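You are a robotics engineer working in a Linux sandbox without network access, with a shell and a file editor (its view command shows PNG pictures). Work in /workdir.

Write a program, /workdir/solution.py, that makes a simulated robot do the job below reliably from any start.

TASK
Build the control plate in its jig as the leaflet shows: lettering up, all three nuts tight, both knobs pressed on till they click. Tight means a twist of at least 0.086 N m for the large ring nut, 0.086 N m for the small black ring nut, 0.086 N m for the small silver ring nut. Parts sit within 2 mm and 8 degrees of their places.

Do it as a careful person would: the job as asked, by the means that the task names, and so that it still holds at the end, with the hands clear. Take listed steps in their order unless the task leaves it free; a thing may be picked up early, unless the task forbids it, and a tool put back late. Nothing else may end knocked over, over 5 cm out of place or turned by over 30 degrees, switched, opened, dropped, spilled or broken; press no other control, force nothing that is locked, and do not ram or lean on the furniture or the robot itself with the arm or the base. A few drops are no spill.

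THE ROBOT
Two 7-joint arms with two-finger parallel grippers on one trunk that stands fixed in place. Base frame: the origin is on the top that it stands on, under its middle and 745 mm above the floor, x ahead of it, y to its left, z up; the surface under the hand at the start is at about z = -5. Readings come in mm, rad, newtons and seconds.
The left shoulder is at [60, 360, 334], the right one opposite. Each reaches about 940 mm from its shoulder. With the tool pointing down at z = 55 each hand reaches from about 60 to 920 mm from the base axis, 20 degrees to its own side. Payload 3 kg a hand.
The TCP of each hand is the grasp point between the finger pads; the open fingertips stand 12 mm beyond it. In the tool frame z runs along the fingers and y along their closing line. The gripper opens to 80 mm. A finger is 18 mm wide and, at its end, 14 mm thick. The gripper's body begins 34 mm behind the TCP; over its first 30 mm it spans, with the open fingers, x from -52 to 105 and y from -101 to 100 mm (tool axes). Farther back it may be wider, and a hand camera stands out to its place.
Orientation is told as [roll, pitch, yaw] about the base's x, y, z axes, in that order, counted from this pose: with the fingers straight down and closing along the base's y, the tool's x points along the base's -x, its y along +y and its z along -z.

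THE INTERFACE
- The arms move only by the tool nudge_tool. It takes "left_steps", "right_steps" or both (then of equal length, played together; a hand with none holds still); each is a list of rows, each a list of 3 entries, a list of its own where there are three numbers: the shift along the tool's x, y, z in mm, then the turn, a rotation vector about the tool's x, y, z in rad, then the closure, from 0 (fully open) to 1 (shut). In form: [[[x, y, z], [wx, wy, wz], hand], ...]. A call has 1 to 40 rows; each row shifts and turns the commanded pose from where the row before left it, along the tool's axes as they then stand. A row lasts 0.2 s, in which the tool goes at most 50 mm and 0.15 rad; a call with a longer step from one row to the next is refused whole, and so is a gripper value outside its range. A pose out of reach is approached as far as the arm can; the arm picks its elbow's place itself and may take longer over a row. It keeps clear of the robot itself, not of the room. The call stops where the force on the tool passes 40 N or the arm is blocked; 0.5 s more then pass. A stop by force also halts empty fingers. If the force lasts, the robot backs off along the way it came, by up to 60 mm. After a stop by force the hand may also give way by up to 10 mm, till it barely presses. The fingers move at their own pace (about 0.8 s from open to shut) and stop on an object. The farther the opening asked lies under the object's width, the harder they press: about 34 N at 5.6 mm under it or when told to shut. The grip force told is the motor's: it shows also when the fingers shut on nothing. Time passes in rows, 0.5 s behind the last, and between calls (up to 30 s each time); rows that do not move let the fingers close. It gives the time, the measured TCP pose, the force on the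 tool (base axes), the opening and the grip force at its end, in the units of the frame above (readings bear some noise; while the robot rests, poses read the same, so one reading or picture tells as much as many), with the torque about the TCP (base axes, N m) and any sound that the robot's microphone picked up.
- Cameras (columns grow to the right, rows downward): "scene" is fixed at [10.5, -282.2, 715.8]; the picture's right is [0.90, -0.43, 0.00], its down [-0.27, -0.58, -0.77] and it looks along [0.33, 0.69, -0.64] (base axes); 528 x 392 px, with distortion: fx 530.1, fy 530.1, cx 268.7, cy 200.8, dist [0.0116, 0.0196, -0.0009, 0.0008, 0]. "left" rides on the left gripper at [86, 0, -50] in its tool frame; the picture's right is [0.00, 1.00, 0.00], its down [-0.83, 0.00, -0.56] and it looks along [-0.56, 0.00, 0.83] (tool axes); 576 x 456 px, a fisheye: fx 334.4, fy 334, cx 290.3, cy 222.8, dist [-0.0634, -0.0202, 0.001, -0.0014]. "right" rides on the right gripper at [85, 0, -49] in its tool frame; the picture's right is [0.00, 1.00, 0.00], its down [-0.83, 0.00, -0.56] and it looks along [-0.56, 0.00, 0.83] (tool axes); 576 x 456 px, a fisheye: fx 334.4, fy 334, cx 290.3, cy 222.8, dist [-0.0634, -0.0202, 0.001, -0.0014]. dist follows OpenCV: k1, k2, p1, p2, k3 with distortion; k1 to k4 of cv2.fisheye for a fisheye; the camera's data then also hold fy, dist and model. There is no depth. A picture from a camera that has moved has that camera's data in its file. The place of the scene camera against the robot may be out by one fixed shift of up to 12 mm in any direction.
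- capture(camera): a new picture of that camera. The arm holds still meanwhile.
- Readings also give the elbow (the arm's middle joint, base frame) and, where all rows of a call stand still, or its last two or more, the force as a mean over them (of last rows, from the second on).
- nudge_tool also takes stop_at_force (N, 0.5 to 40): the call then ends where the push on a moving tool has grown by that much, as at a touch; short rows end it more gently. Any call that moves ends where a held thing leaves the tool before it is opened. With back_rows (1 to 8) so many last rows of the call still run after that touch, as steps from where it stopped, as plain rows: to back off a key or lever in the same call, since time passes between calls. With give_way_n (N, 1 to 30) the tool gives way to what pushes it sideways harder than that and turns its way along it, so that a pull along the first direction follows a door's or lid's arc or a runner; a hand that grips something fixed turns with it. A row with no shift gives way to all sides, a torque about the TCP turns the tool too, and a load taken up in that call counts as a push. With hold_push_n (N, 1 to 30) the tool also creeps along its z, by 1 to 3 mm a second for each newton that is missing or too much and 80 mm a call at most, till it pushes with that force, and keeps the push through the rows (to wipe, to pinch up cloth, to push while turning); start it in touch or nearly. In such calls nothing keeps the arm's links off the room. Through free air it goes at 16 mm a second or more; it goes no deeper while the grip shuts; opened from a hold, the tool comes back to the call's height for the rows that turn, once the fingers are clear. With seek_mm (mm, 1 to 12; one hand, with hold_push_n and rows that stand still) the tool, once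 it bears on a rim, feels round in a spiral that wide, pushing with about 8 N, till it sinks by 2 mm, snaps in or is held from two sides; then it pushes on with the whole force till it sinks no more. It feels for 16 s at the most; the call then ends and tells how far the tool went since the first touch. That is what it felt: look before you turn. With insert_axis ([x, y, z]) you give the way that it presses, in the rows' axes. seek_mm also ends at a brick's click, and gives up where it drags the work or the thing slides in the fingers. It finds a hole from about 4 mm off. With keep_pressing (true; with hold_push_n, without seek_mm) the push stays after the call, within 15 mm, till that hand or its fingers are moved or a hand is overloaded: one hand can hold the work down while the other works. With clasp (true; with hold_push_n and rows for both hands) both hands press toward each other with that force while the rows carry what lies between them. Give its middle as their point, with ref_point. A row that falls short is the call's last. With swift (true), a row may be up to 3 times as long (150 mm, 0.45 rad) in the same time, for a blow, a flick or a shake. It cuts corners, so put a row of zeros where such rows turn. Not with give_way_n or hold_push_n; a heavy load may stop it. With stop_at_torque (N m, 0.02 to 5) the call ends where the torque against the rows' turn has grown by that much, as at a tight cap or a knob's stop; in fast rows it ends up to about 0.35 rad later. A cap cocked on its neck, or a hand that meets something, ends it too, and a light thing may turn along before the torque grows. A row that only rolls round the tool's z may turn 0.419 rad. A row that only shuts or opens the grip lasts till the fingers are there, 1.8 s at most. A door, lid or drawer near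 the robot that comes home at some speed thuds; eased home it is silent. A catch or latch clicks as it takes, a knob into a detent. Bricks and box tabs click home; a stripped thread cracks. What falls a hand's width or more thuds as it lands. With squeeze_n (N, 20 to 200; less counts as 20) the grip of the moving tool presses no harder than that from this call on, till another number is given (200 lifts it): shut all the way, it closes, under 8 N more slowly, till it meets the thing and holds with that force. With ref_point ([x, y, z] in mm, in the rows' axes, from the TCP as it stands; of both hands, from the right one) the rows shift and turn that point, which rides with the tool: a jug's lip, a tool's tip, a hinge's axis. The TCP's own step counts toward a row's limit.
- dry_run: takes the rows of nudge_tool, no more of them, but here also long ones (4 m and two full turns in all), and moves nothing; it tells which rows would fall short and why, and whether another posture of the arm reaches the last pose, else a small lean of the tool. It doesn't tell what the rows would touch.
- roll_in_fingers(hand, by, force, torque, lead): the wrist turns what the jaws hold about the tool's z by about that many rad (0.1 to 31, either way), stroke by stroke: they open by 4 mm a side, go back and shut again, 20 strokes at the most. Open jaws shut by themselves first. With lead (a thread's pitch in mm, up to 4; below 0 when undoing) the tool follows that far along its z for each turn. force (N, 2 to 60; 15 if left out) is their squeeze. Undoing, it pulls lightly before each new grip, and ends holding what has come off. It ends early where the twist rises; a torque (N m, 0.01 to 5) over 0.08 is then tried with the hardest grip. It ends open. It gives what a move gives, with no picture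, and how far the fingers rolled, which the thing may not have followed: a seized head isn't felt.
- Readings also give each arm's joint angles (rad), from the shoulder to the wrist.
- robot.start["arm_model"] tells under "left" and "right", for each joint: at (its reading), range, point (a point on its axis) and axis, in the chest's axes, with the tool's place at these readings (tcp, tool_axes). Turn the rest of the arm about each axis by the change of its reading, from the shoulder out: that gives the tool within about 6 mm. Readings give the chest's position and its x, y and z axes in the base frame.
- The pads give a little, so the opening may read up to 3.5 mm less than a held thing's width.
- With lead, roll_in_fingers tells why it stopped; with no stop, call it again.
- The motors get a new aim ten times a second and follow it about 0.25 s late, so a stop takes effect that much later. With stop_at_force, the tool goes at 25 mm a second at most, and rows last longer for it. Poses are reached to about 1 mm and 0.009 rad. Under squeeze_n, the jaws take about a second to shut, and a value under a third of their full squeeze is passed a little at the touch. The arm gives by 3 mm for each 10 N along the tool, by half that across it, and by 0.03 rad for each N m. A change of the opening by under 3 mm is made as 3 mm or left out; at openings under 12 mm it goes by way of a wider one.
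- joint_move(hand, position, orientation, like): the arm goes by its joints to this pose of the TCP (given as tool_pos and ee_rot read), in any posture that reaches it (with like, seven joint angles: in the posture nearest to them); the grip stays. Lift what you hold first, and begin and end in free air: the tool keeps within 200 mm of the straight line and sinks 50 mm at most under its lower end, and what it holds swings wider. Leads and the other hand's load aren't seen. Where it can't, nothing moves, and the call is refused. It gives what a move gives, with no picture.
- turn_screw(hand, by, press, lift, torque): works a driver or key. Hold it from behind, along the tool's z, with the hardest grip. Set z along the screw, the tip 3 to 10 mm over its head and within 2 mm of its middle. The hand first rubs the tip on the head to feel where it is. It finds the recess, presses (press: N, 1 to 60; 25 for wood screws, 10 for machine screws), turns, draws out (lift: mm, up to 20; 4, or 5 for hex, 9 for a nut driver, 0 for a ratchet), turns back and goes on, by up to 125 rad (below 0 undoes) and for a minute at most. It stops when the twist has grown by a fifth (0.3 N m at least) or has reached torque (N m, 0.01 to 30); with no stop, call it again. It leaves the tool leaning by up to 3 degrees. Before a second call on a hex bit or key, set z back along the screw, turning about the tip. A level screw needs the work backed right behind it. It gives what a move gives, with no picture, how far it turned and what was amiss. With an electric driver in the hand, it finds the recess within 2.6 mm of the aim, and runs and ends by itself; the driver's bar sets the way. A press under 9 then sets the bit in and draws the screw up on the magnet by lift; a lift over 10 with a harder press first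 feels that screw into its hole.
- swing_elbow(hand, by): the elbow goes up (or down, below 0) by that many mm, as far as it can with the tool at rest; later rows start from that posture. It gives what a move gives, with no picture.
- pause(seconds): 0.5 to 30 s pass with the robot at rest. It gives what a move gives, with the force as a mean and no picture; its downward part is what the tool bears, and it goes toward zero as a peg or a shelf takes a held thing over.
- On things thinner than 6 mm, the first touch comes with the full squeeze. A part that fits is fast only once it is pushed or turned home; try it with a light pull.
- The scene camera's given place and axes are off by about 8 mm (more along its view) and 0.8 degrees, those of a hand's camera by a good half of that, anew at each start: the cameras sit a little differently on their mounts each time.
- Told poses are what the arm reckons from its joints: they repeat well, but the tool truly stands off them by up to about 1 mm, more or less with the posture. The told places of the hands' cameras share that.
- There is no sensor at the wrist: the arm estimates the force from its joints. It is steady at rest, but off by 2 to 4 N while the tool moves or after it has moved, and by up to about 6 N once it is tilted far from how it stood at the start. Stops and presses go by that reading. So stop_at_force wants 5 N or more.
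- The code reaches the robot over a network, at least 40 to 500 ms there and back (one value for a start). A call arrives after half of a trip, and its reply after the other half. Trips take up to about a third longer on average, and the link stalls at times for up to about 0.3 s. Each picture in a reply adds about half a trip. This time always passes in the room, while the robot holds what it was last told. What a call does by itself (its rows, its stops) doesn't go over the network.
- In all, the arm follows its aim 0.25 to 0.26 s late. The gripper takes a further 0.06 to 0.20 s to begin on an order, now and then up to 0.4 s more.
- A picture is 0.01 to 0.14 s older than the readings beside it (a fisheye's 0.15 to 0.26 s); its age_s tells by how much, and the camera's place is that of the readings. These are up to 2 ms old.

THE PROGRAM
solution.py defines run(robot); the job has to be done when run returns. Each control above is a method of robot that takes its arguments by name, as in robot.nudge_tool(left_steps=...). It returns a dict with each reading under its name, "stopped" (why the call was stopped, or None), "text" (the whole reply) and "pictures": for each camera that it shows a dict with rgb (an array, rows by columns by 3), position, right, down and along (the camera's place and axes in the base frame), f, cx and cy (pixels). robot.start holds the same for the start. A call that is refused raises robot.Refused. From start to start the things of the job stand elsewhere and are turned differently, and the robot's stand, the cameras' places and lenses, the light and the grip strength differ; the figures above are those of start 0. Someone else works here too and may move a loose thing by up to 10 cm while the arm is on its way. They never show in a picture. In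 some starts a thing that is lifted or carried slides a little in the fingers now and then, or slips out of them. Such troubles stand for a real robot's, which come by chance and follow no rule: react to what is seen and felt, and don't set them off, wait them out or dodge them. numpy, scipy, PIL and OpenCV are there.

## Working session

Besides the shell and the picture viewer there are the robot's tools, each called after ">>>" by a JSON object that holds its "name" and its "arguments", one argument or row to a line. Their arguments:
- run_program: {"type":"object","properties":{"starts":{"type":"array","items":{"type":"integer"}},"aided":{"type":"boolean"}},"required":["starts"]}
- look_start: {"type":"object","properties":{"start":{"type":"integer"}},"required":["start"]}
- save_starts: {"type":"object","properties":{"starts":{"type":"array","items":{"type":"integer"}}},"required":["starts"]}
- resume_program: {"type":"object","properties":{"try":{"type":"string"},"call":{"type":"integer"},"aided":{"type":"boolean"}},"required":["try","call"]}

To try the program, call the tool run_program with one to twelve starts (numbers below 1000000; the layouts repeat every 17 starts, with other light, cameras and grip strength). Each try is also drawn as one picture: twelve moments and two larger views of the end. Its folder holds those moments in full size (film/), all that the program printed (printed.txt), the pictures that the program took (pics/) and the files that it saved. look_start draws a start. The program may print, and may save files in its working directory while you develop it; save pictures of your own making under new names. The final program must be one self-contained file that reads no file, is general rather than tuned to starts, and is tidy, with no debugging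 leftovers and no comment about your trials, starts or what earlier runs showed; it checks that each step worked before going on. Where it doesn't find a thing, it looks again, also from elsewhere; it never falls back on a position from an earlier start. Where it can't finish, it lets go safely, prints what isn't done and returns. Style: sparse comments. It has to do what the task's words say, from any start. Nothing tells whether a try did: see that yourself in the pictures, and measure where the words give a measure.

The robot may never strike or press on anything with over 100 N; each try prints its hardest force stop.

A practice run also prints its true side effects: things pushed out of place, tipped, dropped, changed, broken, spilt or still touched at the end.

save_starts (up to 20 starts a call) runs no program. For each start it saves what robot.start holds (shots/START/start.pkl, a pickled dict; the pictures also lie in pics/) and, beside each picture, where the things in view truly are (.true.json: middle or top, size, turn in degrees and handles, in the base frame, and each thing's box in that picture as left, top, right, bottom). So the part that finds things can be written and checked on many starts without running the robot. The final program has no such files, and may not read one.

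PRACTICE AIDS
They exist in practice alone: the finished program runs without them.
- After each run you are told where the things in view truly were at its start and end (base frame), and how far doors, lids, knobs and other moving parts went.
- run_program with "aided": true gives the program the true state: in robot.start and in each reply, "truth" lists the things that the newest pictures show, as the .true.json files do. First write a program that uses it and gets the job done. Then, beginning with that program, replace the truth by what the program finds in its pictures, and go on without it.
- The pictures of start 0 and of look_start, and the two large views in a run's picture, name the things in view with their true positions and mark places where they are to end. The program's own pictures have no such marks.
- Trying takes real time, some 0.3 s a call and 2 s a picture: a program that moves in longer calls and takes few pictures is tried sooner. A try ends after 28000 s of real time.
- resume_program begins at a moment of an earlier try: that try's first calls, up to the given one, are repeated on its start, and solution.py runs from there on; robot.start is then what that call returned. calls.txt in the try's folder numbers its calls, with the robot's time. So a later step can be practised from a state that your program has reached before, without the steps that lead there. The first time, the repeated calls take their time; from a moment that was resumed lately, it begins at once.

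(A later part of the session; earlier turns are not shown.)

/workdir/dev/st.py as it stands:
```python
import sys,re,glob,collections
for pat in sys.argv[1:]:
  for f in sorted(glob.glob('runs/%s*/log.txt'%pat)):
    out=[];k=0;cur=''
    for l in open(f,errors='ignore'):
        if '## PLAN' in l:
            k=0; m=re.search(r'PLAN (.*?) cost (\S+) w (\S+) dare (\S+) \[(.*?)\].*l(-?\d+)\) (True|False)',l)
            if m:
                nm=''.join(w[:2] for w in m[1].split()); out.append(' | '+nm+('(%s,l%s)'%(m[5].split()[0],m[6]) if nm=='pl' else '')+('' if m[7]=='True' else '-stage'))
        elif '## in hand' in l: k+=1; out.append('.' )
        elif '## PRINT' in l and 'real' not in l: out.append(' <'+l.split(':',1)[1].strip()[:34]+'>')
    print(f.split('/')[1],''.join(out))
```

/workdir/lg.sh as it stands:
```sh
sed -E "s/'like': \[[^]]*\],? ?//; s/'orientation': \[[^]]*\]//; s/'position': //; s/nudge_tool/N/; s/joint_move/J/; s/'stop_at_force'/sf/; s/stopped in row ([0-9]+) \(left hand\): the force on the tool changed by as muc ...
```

>>> {"name": "run_program", "arguments": {
  "starts": [204,206,209,214,215,216,220,228,245,226,212,219]
}}

```text
start 204: the program ran to its end; ended at 2689 s after 1522 calls; force stops 0; side effects: none; picture: runs/045_start204/film.png
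truly, at the start (base frame, mm): toggle switch middle [275.0, 622.0, 34.0], turned -94.0 degrees; blue volume pot middle [218.0, 367.0, 30.0], turned -11.0 degrees; green tone pot middle [311.0, 605.0, 30.0], turned 22.0 degrees; brass control plate middle [372.0, 570.0, 16.0], turned -94.0 degrees; large ring nut middle [254.0, 238.0, 18.0], turned -94.0 degrees; small black ring nut middle [251.0, 186.0, 18.0], turned -94.0 degrees; black dome knob middle [337.0, 202.0, 24.0], turned -94.0 degrees; small silver ring nut middle [247.0, 134.0, 18.0], turned -94.0 degrees; cream dome knob middle [333.0, 146.0, 24.0], turned -94.0 degrees; alloy jig middle [308.0, 375.0, 17.0], turned -94.0 degrees; control plate work board middle [308.0, 375.0, 8.0], turned -94.0 degrees; control plate leaflet middle [582.0, 290.0, 126.0], turned -85.0 degrees; double-coil pickup leaflet middle [522.0, -231.0, 126.0], turned -94.0 degrees; black bobbin middle [319.0, 13.0, 13.0], turned -94.0 degrees; bar magnet middle [330.0, -88.0, 16.0], turned -94.0 degrees
truly, at the end (base frame, mm): toggle switch middle [312.0, 426.0, 44.0], turned -97.0 degrees; green tone pot middle [301.0, 322.0, 40.0], turned -96.0 degrees; brass control plate middle [308.0, 374.0, 44.0], turned -93.0 degrees; large ring nut middle [312.0, 426.0, 48.0], turned -104.0 degrees; black dome knob middle [308.0, 374.0, 61.0], turned -91.0 degrees; cream dome knob middle [305.0, 322.0, 61.0], turned -91.0 degrees; control plate leaflet middle [582.0, 290.0, 126.0], turned -85.0 degrees; alloy jig middle [308.0, 374.0, 17.0], turned -94.0 degrees; control plate work board middle [308.0, 375.0, 8.0], turned -94.0 degrees; double-coil pickup leaflet middle [522.0, -231.0, 126.0], turned -94.0 degrees
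[38] Trying again: the fingers met something beside the toggle switch.
[284] Trying again: the large nut did not stay where it was put.
[1520] real 2830 s

start 206: the program ran to its end; ended at 1849 s after 1083 calls; force stops 0; side effects: none; picture: runs/045_start206/film.png
truly, at the start (base frame, mm): toggle switch middle [248.0, 653.0, 37.0], turned -91.0 degrees; blue volume pot middle [365.0, 447.0, 33.0], turned -89.0 degrees; green tone pot middle [414.0, 509.0, 19.0], turned -72.0 degrees; brass control plate middle [348.0, 606.0, 19.0], turned -91.0 degrees; large ring nut middle [249.0, 268.0, 21.0], turned -91.0 degrees; small black ring nut middle [249.0, 216.0, 21.0], turned -91.0 degrees; black dome knob middle [334.0, 237.0, 27.0], turned -91.0 degrees; small silver ring nut middle [248.0, 164.0, 21.0], turned -91.0 degrees; cream dome knob middle [334.0, 181.0, 27.0], turned -91.0 degrees; control plate leaflet middle [568.0, 428.0, 129.0], turned -94.0 degrees; double-coil pickup leaflet middle [544.0, -185.0, 129.0], turned -91.0 degrees; black bobbin middle [327.0, 47.0, 17.0], turned -91.0 degrees; bar magnet middle [343.0, -53.0, 19.0], turned -91.0 degrees; alloy jig middle [296.0, 408.0, 20.0], turned -91.0 degrees; control plate work board middle [296.0, 408.0, 11.0], turned -91.0 degrees; steel keeper bar middle [286.0, -52.0, 19.0], turned -91.0 degrees
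truly, at the end (base frame, mm): toggle switch middle [297.0, 459.0, 47.0], turned -94.0 degrees; brass control plate middle [296.0, 408.0, 47.0], turned -91.0 degrees; large ring nut middle [297.0, 459.0, 51.0], turned -102.0 degrees; black dome knob middle [296.0, 407.0, 64.0], turned -85.0 degrees; cream dome knob middle [295.0, 355.0, 64.0], turned -100.0 degrees; control plate leaflet middle [568.0, 428.0, 129.0], turned -94.0 degrees; alloy jig middle [296.0, 407.0, 20.0], turned -91.0 degrees; control plate work board middle [296.0, 407.0, 11.0], turned -91.0 degrees; double-coil pickup leaflet middle [544.0, -185.0, 129.0], turned -91.0 degrees; black bobbin middle [327.0, 47.0, 17.0], turned -91.0 degrees
[106] Trying again: a part slipped in the fingers.
[244] Trying again: the large nut is not where it was.
[964] Trying again: the black knob is not where it was.
[1027] Trying again: the cream knob is not where it was.
[1082] real 2446 s

start 209: the program ran to its end; ended at 3047 s after 1567 calls; force stops 0; side effects: none; picture: runs/045_start209/film.png
truly, at the start (base frame, mm): toggle switch middle [163.0, 619.0, 38.0], turned -83.0 degrees; blue volume pot middle [324.0, 271.0, 34.0], turned 63.0 degrees; green tone pot middle [364.0, 561.0, 6.0], turned 166.0 degrees; brass control plate middle [268.0, 585.0, 20.0], turned -83.0 degrees; large ring nut middle [214.0, 237.0, 21.0], turned -83.0 degrees; small black ring nut middle [220.0, 185.0, 21.0], turned -83.0 degrees; black dome knob middle [302.0, 217.0, 27.0], turned -83.0 degrees; small silver ring nut middle [226.0, 134.0, 21.0], turned -83.0 degrees; cream dome knob middle [309.0, 162.0, 27.0], turned -83.0 degrees; control plate leaflet middle [515.0, 411.0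, 130.0], turned -89.0 degrees; double-coil pickup leaflet middle [564.0, -174.0, 130.0], turned -83.0 degrees; alloy jig middle [242.0, 381.0, 21.0], turned -83.0 degrees; control plate work board middle [242.0, 381.0, 11.0], turned -83.0 degrees; bar magnet middle [348.0, -69.0, 20.0], turned -83.0 degrees; black bobbin middle [320.0, 28.0, 17.0], turned -83.0 degrees
truly, at the end (base frame, mm): toggle switch middle [236.0, 433.0, 48.0], turned -86.0 degrees; brass control plate middle [242.0, 382.0, 47.0], turned -83.0 degrees; large ring nut middle [236.0, 433.0, 52.0], turned -18.0 degrees; black dome knob middle [242.0, 381.0, 65.0], turned -81.0 degrees; cream dome knob middle [248.0, 330.0, 65.0], turned -80.0 degrees; control plate leaflet middle [515.0, 411.0, 130.0], turned -89.0 degrees; alloy jig middle [242.0, 381.0, 21.0], turned -83.0 degrees; control plate work board middle [242.0, 382.0, 11.0], turned -83.0 degrees; double-coil pickup leaflet middle [564.0, -174.0, 130.0], turned -83.0 degrees; mounting ring middle [287.0, -351.0, 21.0], turned -83.0 degrees; black bobbin middle [320.0, 28.0, 17.0], turned -83.0 degrees
[266] Trying again: the fingers met something beside the green pot.
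[748] Trying again: a straight move is out of reach.
[1472] Trying again: a straight move is out of reach.
[1562] real 3408 s

start 214: the program ran to its end; ended at 2377 s after 1047 calls; force stops 1, the hardest at 40 N; side effects: none; picture: runs/045_start214/film.png
truly, at the start (base frame, mm): toggle switch middle [260.0, 677.0, 39.0], turned -90.0 degrees; blue volume pot middle [211.0, 432.0, 35.0], turned -56.0 degrees; green tone pot middle [305.0, 597.0, 35.0], turned -153.0 degrees; brass control plate middle [360.0, 630.0, 21.0], turned -90.0 degrees; large ring nut middle [263.0, 292.0, 23.0], turned -90.0 degrees; small black ring nut middle [263.0, 240.0, 23.0], turned -90.0 degrees; black dome knob middle [348.0, 261.0, 29.0], turned -90.0 degrees; small silver ring nut middle [263.0, 188.0, 23.0], turned -90.0 degrees; cream dome knob middle [348.0, 205.0, 29.0], turned -90.0 degrees; control plate leaflet middle [550.0, 434.0, 132.0], turned -95.0 degrees; alloy jig middle [309.0, 432.0, 23.0], turned -90.0 degrees; double-coil pickup leaflet middle [559.0, -160.0, 132.0], turned -90.0 degrees; bar magnet middle [358.0, -29.0, 22.0], turned -90.0 degrees; control plate work board middle [309.0, 432.0, 13.0], turned -90.0 degrees; black bobbin middle [342.0, 71.0, 19.0], turned -90.0 degrees; steel keeper bar middle [301.0, -28.0, 22.0], turned -90.0 degrees
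truly, at the end (base frame, mm): toggle switch middle [310.0, 484.0, 49.0], turned -92.0 degrees; brass control plate middle [310.0, 432.0, 49.0], turned -90.0 degrees; large ring nut middle [310.0, 484.0, 53.0], turned -99.0 degrees; black dome knob middle [310.0, 432.0, 66.0], turned -88.0 degrees; cream dome knob middle [309.0, 380.0, 66.0], turned -85.0 degrees; control plate leaflet middle [550.0, 434.0, 132.0], turned -95.0 degrees; alloy jig middle [310.0, 432.0, 23.0], turned -90.0 degrees; control plate work board middle [309.0, 432.0, 13.0], turned -90.0 degrees; double-coil pickup leaflet middle [559.0, -160.0, 132.0], turned -90.0 degrees; black bobbin middle [342.0, 71.0, 19.0], turned -90.0 degrees; cream bobbin middle [272.0, 72.0, 19.0], turned -90.0 degrees
[989] Trying again: the cream knob is not where it was.
[1047] real 2578 s

start 215: the program ran to its end; ended at 1822 s after 1037 calls; force stops 0; side effects: none; picture: runs/045_start215/film.png
truly, at the start (base frame, mm): toggle switch middle [249.0, 462.0, 35.0], turned -91.0 degrees; blue volume pot middle [393.0, 278.0, 31.0], turned -58.0 degrees; green tone pot middle [416.0, 411.0, 17.0], turned 119.0 degrees; brass control plate middle [348.0, 415.0, 17.0], turned -91.0 degrees; large ring nut middle [249.0, 77.0, 19.0], turned -91.0 degrees; small black ring nut middle [248.0, 25.0, 19.0], turned -91.0 degrees; black dome knob middle [333.0, 46.0, 25.0], turned -91.0 degrees; small silver ring nut middle [248.0, -27.0, 19.0], turned -91.0 degrees; cream dome knob middle [333.0, -10.0, 25.0], turned -91.0 degrees; control plate leaflet middle [571.0, 151.0, 128.0], turned -83.0 degrees; alloy jig middle [296.0, 216.0, 19.0], turned -91.0 degrees; control plate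 work board middle [296.0, 216.0, 9.0], turned -91.0 degrees; black bobbin middle [326.0, -144.0, 15.0], turned -91.0 degrees; cream bobbin middle [256.0, -143.0, 15.0], turned -91.0 degrees; bar magnet middle [342.0, -244.0, 18.0], turned -91.0 degrees
truly, at the end (base frame, mm): toggle switch middle [297.0, 268.0, 45.0], turned -94.0 degrees; green tone pot middle [292.0, 164.0, 41.0], turned -93.0 degrees; brass control plate middle [296.0, 216.0, 45.0], turned -91.0 degrees; large ring nut middle [297.0, 268.0, 49.0], turned -110.0 degrees; small black ring nut middle [296.0, 216.0, 49.0], turned -96.0 degrees; black dome knob middle [296.0, 216.0, 62.0], turned -89.0 degrees; small silver ring nut middle [295.0, 164.0, 49.0], turned -100.0 degrees; cream dome knob middle [295.0, 164.0, 62.0], turned -89.0 degrees; double-coil pickup leaflet middle [542.0, -377.0, 128.0], turned -91.0 degrees; alloy jig middle [296.0, 216.0, 19.0], turned -91.0 degrees; control plate leaflet middle [571.0, 151.0, 128.0], turned -83.0 degrees; control plate work board middle [296.0, 216.0, 9.0], turned -91.0 degrees; pickup base plate middle [288.0, -374.0, 34.0], turned -91.0 degrees; bar magnet middle [342.0, -244.0, 18.0], turned -91.0 degrees
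[1037] real 2154 s

start 216: the program ran to its end; ended at 1834 s after 1041 calls; force stops 0; side effects: none; picture: runs/045_start216/film.png
truly, at the start (base frame, mm): toggle switch middle [253.0, 654.0, 33.0], turned -91.0 degrees; blue volume pot middle [397.0, 338.0, 29.0], turned 88.0 degrees; green tone pot middle [307.0, 287.0, 29.0], turned 3.0 degrees; brass control plate middle [352.0, 606.0, 15.0], turned -91.0 degrees; large ring nut middle [252.0, 269.0, 16.0], turned -91.0 degrees; small black ring nut middle [251.0, 217.0, 16.0], turned -91.0 degrees; black dome knob middle [337.0, 237.0, 22.0], turned -91.0 degrees; small silver ring nut middle [251.0, 165.0, 16.0], turned -91.0 degrees; cream dome knob middle [336.0, 181.0, 22.0], turned -91.0 degrees; alloy jig middle [299.0, 408.0, 16.0], turned -91.0 degrees; control plate work board middle [299.0, 408.0, 6.0], turned -91.0 degrees; control plate leaflet middle [548.0, 299.0, 125.0], turned -91.0 degrees; double-coil pickup leaflet middle [544.0, -186.0, 125.0], turned -91.0 degrees; black bobbin middle [329.0, 47.0, 12.0], turned -91.0 degrees; bar magnet middle [344.0, -53.0, 15.0], turned -91.0 degrees; steel keeper bar middle [287.0, -52.0, 15.0], turned -91.0 degrees
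truly, at the end (base frame, mm): toggle switch middle [300.0, 459.0, 43.0], turned -94.0 degrees; green tone pot middle [295.0, 355.0, 39.0], turned -94.0 degrees; brass control plate middle [299.0, 407.0, 42.0], turned -91.0 degrees; large ring nut middle [300.0, 459.0, 47.0], turned -137.0 degrees; black dome knob middle [299.0, 407.0, 60.0], turned -91.0 degrees; cream dome knob middle [298.0, 355.0, 60.0], turned -91.0 degrees; control plate leaflet middle [548.0, 299.0, 125.0], turned -91.0 degrees; alloy jig middle [299.0, 407.0, 16.0], turned -91.0 degrees; control plate work board middle [299.0, 408.0, 6.0], turned -91.0 degrees; double-coil pickup leaflet middle [544.0, -186.0, 125.0], turned -91.0 degrees; black bobbin middle [329.0, 47.0, 12.0], turned -91.0 degrees
[197] Trying again: a part slipped in the fingers.
[1040] real 2362 s

start 220: the program ran to its end; ended at 1975 s after 1057 calls; force stops 0; side effects: none; picture: runs/045_start220/film.png
truly, at the start (base frame, mm): toggle switch middle [313.0, 456.0, 36.0], turned -96.0 degrees; blue volume pot middle [275.0, 339.0, 32.0], turned -167.0 degrees; green tone pot middle [197.0, 288.0, 18.0], turned -63.0 degrees; brass control plate middle [408.0, 400.0, 17.0], turned -96.0 degrees; large ring nut middle [276.0, 73.0, 19.0], turned -96.0 degrees; small black ring nut middle [271.0, 21.0, 19.0], turned -96.0 degrees; black dome knob middle [358.0, 34.0, 25.0], turned -96.0 degrees; small silver ring nut middle [265.0, -30.0, 19.0], turned -96.0 degrees; cream dome knob middle [351.0, -22.0, 25.0], turned -96.0 degrees; control plate leaflet middle [596.0, 247.0, 128.0], turned -99.0 degrees; alloy jig middle [336.0, 207.0, 19.0], turned -96.0 degrees; control plate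 work board middle [336.0, 207.0, 9.0], turned -96.0 degrees; black bobbin middle [332.0, -154.0, 15.0], turned -96.0 degrees
truly, at the end (base frame, mm): toggle switch middle [343.0, 259.0, 46.0], turned -99.0 degrees; brass control plate middle [337.0, 207.0, 45.0], turned -96.0 degrees; large ring nut middle [343.0, 259.0, 49.0], turned -114.0 degrees; small black ring nut middle [337.0, 207.0, 49.0], turned -86.0 degrees; black dome knob middle [337.0, 207.0, 62.0], turned -96.0 degrees; small silver ring nut middle [331.0, 156.0, 49.0], turned -113.0 degrees; cream dome knob middle [331.0, 156.0, 62.0], turned -96.0 degrees; control plate leaflet middle [596.0, 247.0, 128.0], turned -99.0 degrees; double-coil pickup leaflet middle [524.0, -407.0, 128.0], turned -96.0 degrees; alloy jig middle [337.0, 207.0, 19.0], turned -96.0 degrees; control plate work board middle [336.0, 207.0, 9.0], turned -96.0 degrees; bar magnet middle [338.0, -256.0, 18.0], turned -96.0 degrees; pickup base plate middle [272.0, -379.0, 34.0], turned -96.0 degrees
[232] Trying again: the large nut is not where it was.
[1055] real 2583 s

start 228: the program ran to its end; ended at 2089 s after 1154 calls; force stops 0; side effects: none; picture: runs/045_start228/film.png
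truly, at the start (base frame, mm): toggle switch middle [194.0, 629.0, 32.0], turned -87.0 degrees; blue volume pot middle [125.0, 508.0, 14.0], turned 76.0 degrees; green tone pot middle [143.0, 238.0, 14.0], turned 73.0 degrees; brass control plate middle [295.0, 587.0, 14.0], turned -87.0 degrees; large ring nut middle [216.0, 245.0, 16.0], turned -87.0 degrees; small black ring nut middle [218.0, 193.0, 16.0], turned -87.0 degrees; black dome knob middle [302.0, 218.0, 22.0], turned -87.0 degrees; small silver ring nut middle [220.0, 141.0, 16.0], turned -87.0 degrees; cream dome knob middle [304.0, 162.0, 22.0], turned -87.0 degrees; control plate leaflet middle [498.0, 322.0, 124.0], turned -80.0 degrees; double-coil pickup leaflet middle [534.0, -192.0, 124.0], turned -87.0 degrees; alloy jig middle [254.0, 386.0, 15.0], turned -87.0 degrees; control plate work board middle [254.0, 386.0, 6.0], turned -87.0 degrees; bar magnet middle [327.0, -71.0, 14.0], turned -87.0 degrees; black bobbin middle [305.0, 28.0, 12.0], turned -87.0 degrees
truly, at the end (base frame, mm): toggle switch middle [252.0, 438.0, 42.0], turned -91.0 degrees; green tone pot middle [253.0, 334.0, 38.0], turned -89.0 degrees; brass control plate middle [254.0, 386.0, 42.0], turned -88.0 degrees; large ring nut middle [252.0, 438.0, 46.0], turned -18.0 degrees; black dome knob middle [255.0, 386.0, 59.0], turned -89.0 degrees; small silver ring nut middle [256.0, 334.0, 46.0], turned -99.0 degrees; cream dome knob middle [256.0, 334.0, 59.0], turned -88.0 degrees; control plate leaflet middle [498.0, 322.0, 124.0], turned -80.0 degrees; alloy jig middle [254.0, 386.0, 15.0], turned -88.0 degrees; control plate work board middle [254.0, 386.0, 6.0], turned -87.0 degrees; double-coil pickup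 leaflet middle [534.0, -192.0, 124.0], turned -87.0 degrees
[1151] real 2670 s

start 245: the program ran to its end; ended at 2178 s after 1215 calls; force stops 0; side effects: none; picture: runs/045_start245/film.png
truly, at the start (base frame, mm): toggle switch middle [194.0, 629.0, 32.0], turned -87.0 degrees; blue volume pot middle [125.0, 508.0, 14.0], turned 76.0 degrees; green tone pot middle [143.0, 238.0, 14.0], turned 73.0 degrees; brass control plate middle [295.0, 587.0, 14.0], turned -87.0 degrees; large ring nut middle [216.0, 245.0, 16.0], turned -87.0 degrees; small black ring nut middle [218.0, 193.0, 16.0], turned -87.0 degrees; black dome knob middle [302.0, 218.0, 22.0], turned -87.0 degrees; small silver ring nut middle [220.0, 141.0, 16.0], turned -87.0 degrees; cream dome knob middle [304.0, 162.0, 22.0], turned -87.0 degrees; control plate leaflet middle [498.0, 322.0, 124.0], turned -80.0 degrees; black bobbin middle [305.0, 28.0, 12.0], turned -87.0 degrees; alloy jig middle [254.0, 386.0, 15.0], turned -87.0 degrees; control plate work board middle [254.0, 386.0, 6.0], turned -87.0 degrees; bar magnet middle [327.0, -71.0, 14.0], turned -87.0 degrees; double-coil pickup leaflet middle [534.0, -192.0, 124.0], turned -87.0 degrees; cream bobbin middle [235.0, 25.0, 12.0], turned -87.0 degrees
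truly, at the end (base frame, mm): toggle switch middle [252.0, 439.0, 42.0], turned -91.0 degrees; blue volume pot middle [251.0, 387.0, 38.0], turned -89.0 degrees; green tone pot middle [253.0, 335.0, 38.0], turned -90.0 degrees; brass control plate middle [255.0, 387.0, 42.0], turned -87.0 degrees; large ring nut middle [252.0, 439.0, 46.0], turned -20.0 degrees; black dome knob middle [254.0, 387.0, 59.0], turned -85.0 degrees; cream dome knob middle [257.0, 335.0, 59.0], turned -87.0 degrees; control plate leaflet middle [498.0, 322.0, 124.0], turned -80.0 degrees; alloy jig middle [254.0, 387.0, 15.0], turned -88.0 degrees; control plate work board middle [254.0, 387.0, 6.0], turned -87.0 degrees; double-coil pickup leaflet middle [534.0, -192.0, 124.0], turned -87.0 degrees
[126] Trying again: a straight move was stopped.
[1214] real 2800 s

start 226: the program ran to its end; ended at 2602 s after 1457 calls; force stops 0; side effects: none; picture: runs/045_start226/film.png
truly, at the start (base frame, mm): toggle switch middle [163.0, 619.0, 33.0], turned -83.0 degrees; blue volume pot middle [324.0, 271.0, 29.0], turned 63.0 degrees; green tone pot middle [365.0, 561.0, 2.0], turned 166.0 degrees; brass control plate middle [268.0, 585.0, 15.0], turned -83.0 degrees; large ring nut middle [214.0, 237.0, 17.0], turned -83.0 degrees; small black ring nut middle [220.0, 185.0, 17.0], turned -83.0 degrees; black dome knob middle [302.0, 217.0, 23.0], turned -83.0 degrees; small silver ring nut middle [226.0, 134.0, 17.0], turned -83.0 degrees; cream dome knob middle [309.0, 162.0, 23.0], turned -83.0 degrees; control plate leaflet middle [515.0, 411.0, 125.0], turned -89.0 degrees; alloy jig middle [242.0, 381.0, 16.0], turned -83.0 degrees; double-coil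 pickup leaflet middle [564.0, -174.0, 125.0], turned -83.0 degrees; control plate work board middle [242.0, 381.0, 7.0], turned -83.0 degrees; bar magnet middle [348.0, -69.0, 15.0], turned -83.0 degrees; black bobbin middle [320.0, 28.0, 12.0], turned -83.0 degrees; steel keeper bar middle [292.0, -76.0, 15.0], turned -83.0 degrees
truly, at the end (base frame, mm): toggle switch middle [237.0, 432.0, 43.0], turned -86.0 degrees; blue volume pot middle [240.0, 380.0, 39.0], turned -86.0 degrees; green tone pot middle [246.0, 328.0, 39.0], turned -85.0 degrees; brass control plate middle [243.0, 381.0, 43.0], turned -83.0 degrees; large ring nut middle [237.0, 432.0, 47.0], turned -33.0 degrees; small black ring nut middle [243.0, 380.0, 47.0], turned -161.0 degrees; black dome knob middle [243.0, 380.0, 60.0], turned -84.0 degrees; small silver ring nut middle [249.0, 329.0, 47.0], turned -94.0 degrees; cream dome knob middle [249.0, 329.0, 60.0], turned -81.0 degrees; control plate leaflet middle [515.0, 411.0, 125.0], turned -89.0 degrees; alloy jig middle [243.0, 380.0, 16.0], turned -83.0 degrees; control plate work board middle [242.0, 381.0, 7.0], turned -83.0 degrees; double-coil pickup leaflet middle [564.0, -174.0, 125.0], turned -83.0 degrees; mounting ring middle [287.0, -351.0, 16.0], turned -83.0 degrees
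[192] Trying again: the green pot is not where it was.
[217] Trying again: the hand cannot get at the green pot.
[1456] real 3213 s

start 212: the program ran to its end; ended at 1837 s after 1107 calls; force stops 0; side effects: none; picture: runs/045_start212/film.png
truly, at the start (base frame, mm): toggle switch middle [210.0, 607.0, 31.0], turned -87.0 degrees; blue volume pot middle [131.0, 446.0, 13.0], turned 80.0 degrees; green tone pot middle [344.0, 382.0, 27.0], turned -2.0 degrees; brass control plate middle [312.0, 567.0, 13.0], turned -87.0 degrees; large ring nut middle [236.0, 223.0, 15.0], turned -87.0 degrees; small black ring nut middle [239.0, 171.0, 15.0], turned -87.0 degrees; black dome knob middle [322.0, 198.0, 21.0], turned -87.0 degrees; small silver ring nut middle [242.0, 119.0, 15.0], turned -87.0 degrees; cream dome knob middle [325.0, 142.0, 21.0], turned -87.0 degrees; alloy jig middle [273.0, 365.0, 14.0], turned -87.0 degrees; control plate leaflet middle [538.0, 374.0, 123.0], turned -97.0 degrees; control plate work board middle [273.0, 365.0, 5.0], turned -87.0 degrees; double-coil pickup leaflet middle [559.0, -210.0, 123.0], turned -87.0 degrees; bar magnet middle [350.0, -91.0, 13.0], turned -87.0 degrees; black bobbin middle [328.0, 8.0, 11.0], turned -87.0 degrees
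truly, at the end (base frame, mm): toggle switch middle [271.0, 417.0, 41.0], turned -90.0 degrees; green tone pot middle [273.0, 313.0, 37.0], turned -90.0 degrees; brass control plate middle [273.0, 365.0, 41.0], turned -87.0 degrees; large ring nut middle [271.0, 417.0, 45.0], turned -51.0 degrees; black dome knob middle [273.0, 365.0, 58.0], turned -87.0 degrees; cream dome knob middle [276.0, 313.0, 58.0], turned -85.0 degrees; control plate leaflet middle [538.0, 374.0, 123.0], turned -97.0 degrees; alloy jig middle [273.0, 365.0, 14.0], turned -87.0 degrees; control plate work board middle [273.0, 365.0, 5.0], turned -87.0 degrees; double-coil pickup leaflet middle [559.0, -210.0, 123.0], turned -87.0 degrees
[1106] real 2369 s

start 219: the program ran to its end; ended at 1837 s after 1060 calls; force stops 0; side effects: none; picture: runs/045_start219/film.png
truly, at the start (base frame, mm): toggle switch middle [267.0, 666.0, 34.0], turned -90.0 degrees; blue volume pot middle [245.0, 464.0, 30.0], turned 52.0 degrees; green tone pot middle [448.0, 477.0, 16.0], turned 10.0 degrees; brass control plate middle [367.0, 620.0, 16.0], turned -90.0 degrees; large ring nut middle [270.0, 281.0, 18.0], turned -90.0 degrees; small black ring nut middle [269.0, 229.0, 18.0], turned -90.0 degrees; black dome knob middle [354.0, 251.0, 24.0], turned -90.0 degrees; small silver ring nut middle [269.0, 177.0, 18.0], turned -90.0 degrees; cream dome knob middle [354.0, 195.0, 24.0], turned -90.0 degrees; alloy jig middle [316.0, 421.0, 17.0], turned -90.0 degrees; control plate leaflet middle [589.0, 476.0, 126.0], turned -91.0 degrees; control plate work board middle [316.0, 421.0, 8.0], turned -90.0 degrees; double-coil pickup leaflet middle [565.0, -171.0,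 126.0], turned -90.0 degrees; bar magnet middle [364.0, -39.0, 16.0], turned -90.0 degrees; black bobbin middle [348.0, 61.0, 13.0], turned -90.0 degrees
truly, at the end (base frame, mm): toggle switch middle [315.0, 472.0, 44.0], turned -92.0 degrees; blue volume pot middle [312.0, 420.0, 40.0], turned -93.0 degrees; green tone pot middle [312.0, 369.0, 40.0], turned -93.0 degrees; brass control plate middle [315.0, 420.0, 44.0], turned -90.0 degrees; large ring nut middle [315.0, 472.0, 48.0], turned -84.0 degrees; small black ring nut middle [315.0, 420.0, 48.0], turned -88.0 degrees; black dome knob middle [315.0, 420.0, 61.0], turned -87.0 degrees; small silver ring nut middle [315.0, 368.0, 48.0], turned -84.0 degrees; cream dome knob middle [315.0, 368.0, 61.0], turned -74.0 degrees; alloy jig middle [315.0, 420.0, 17.0], turned -90.0 degrees; control plate leaflet middle [589.0, 476.0, 126.0], turned -91.0 degrees; control plate work board middle [315.0, 421.0, 8.0], turned -90.0 degrees; double-coil pickup leaflet middle [565.0, -171.0, 126.0], turned -90.0 degrees; black bobbin middle [348.0, 61.0, 13.0], turned -90.0 degrees; cream bobbin middle [278.0, 61.0, 13.0], turned -90.0 degrees
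[1060] real 2428 s
```

```bash
cd /workdir && python3 dev/st.py 045 2>&1 | tail -60; ls runs/045_start204 | grep -v '^[cs][0-9]' ; for s in 204 206 209 214 215 216 220 228 245 226 212 219; do echo $s snaps $(sh lg.sh 045_start$s | grep -ac snap) twist $(sh lg.sh 045_start$s | grep -a roll_in | grep -ac twist) crack $(sh lg.sh 045_start$s | grep -aciE 'crack|thud'); done
```

```text
045_start204  | tosw <the fingers met something beside t> | tosw. | blpo.. | grpo. | pl(0.,l-0). | lanu. <the large nut did not stay where i> | blnu. | sinu. | blkn. | crkn.
045_start206  | tosw.. | blpo <a part slipped in the fingers.> | blpo. | grpo. | pl(0.,l0). | lanu <the large nut is not where it was.> | lanu. | blnu. | sinu. | blkn <the black knob is not where it was> | blkn. | crkn <the cream knob is not where it was> | crkn.
045_start209  | tosw-stage. | tosw. | blpo. | grpo-stage. | grpo-stage <the fingers met something beside t> | grpo-stage. | grpo.. | pl(65.,l-20).. | lanu. | blnu <a straight move is out of reach.> | blnu. | sinu. | blkn. <a straight move is out of reach.> | crkn..
045_start212  | tosw. | blpo-stage. | blpo. | grpo. | pl(0.,l-0).. | lanu. | blnu. | sinu. | blkn. | crkn.
045_start214  | tosw. | blpo. | grpo. | pl(0.,l-0). | lanu. | blnu. | sinu. | blkn. | crkn <the cream knob is not where it was> | crkn.
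045_start215  | tosw. | blpo. | grpo. | pl(0.,l-0). | lanu. | blnu. | sinu. | blkn. | crkn..
045_start216  | tosw. | blpo. | grpo.. | pl(0.,l-0) <a part slipped in the fingers.> | pl(0.,l-0). | lanu. | blnu. | sinu. | blkn. | crkn.
045_start219  | tosw. | blpo. | grpo. | pl(0.,l-0). | lanu. | blnu. | sinu. | blkn. | crkn.
045_start220  | tosw. | blpo. | grpo. | pl(0.,l-0). | lanu <the large nut is not where it was.> | lanu. | blnu. | sinu. | blkn. | crkn.
045_start226  | tosw-stage. | tosw. | blpo. | grpo-stage <the green pot is not where it was.> <the hand cannot get at the green p> | grpo-stage. | grpo-stage. | grpo.. | pl(60.,l-20).. | lanu. | blnu. | sinu. | blkn.. | crkn.
045_start228  | tosw. | blpo-stage. | blpo. | grpo-stage. | grpo. | pl(-54.,l-0). | lanu. | blnu. | sinu. | blkn. | crkn.
045_start245  | tosw. | blpo-stage <a straight move was stopped.> | blpo. | grpo-stage. | grpo. | pl(-54.,l0). | lanu. | blnu. | sinu. | blkn. | crkn..
cal.pkl
calls.txt
ev.pkl
film
film.png
log.txt
pics
printed.txt
solution.py
204 snaps 2 twist 6 crack 0
206 snaps 2 twist 6 crack 0
209 snaps 2 twist 6 crack 0
214 snaps 2 twist 6 crack 0
215 snaps 2 twist 6 crack 0
216 snaps 2 twist 6 crack 0
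220 snaps 2 twist 6 crack 0
228 snaps 2 twist 6 crack 0
245 snaps 2 twist 6 crack 0
226 snaps 2 twist 6 crack 0
212 snaps 2 twist 6 crack 0
219 snaps 2 twist 6 crack 0
```

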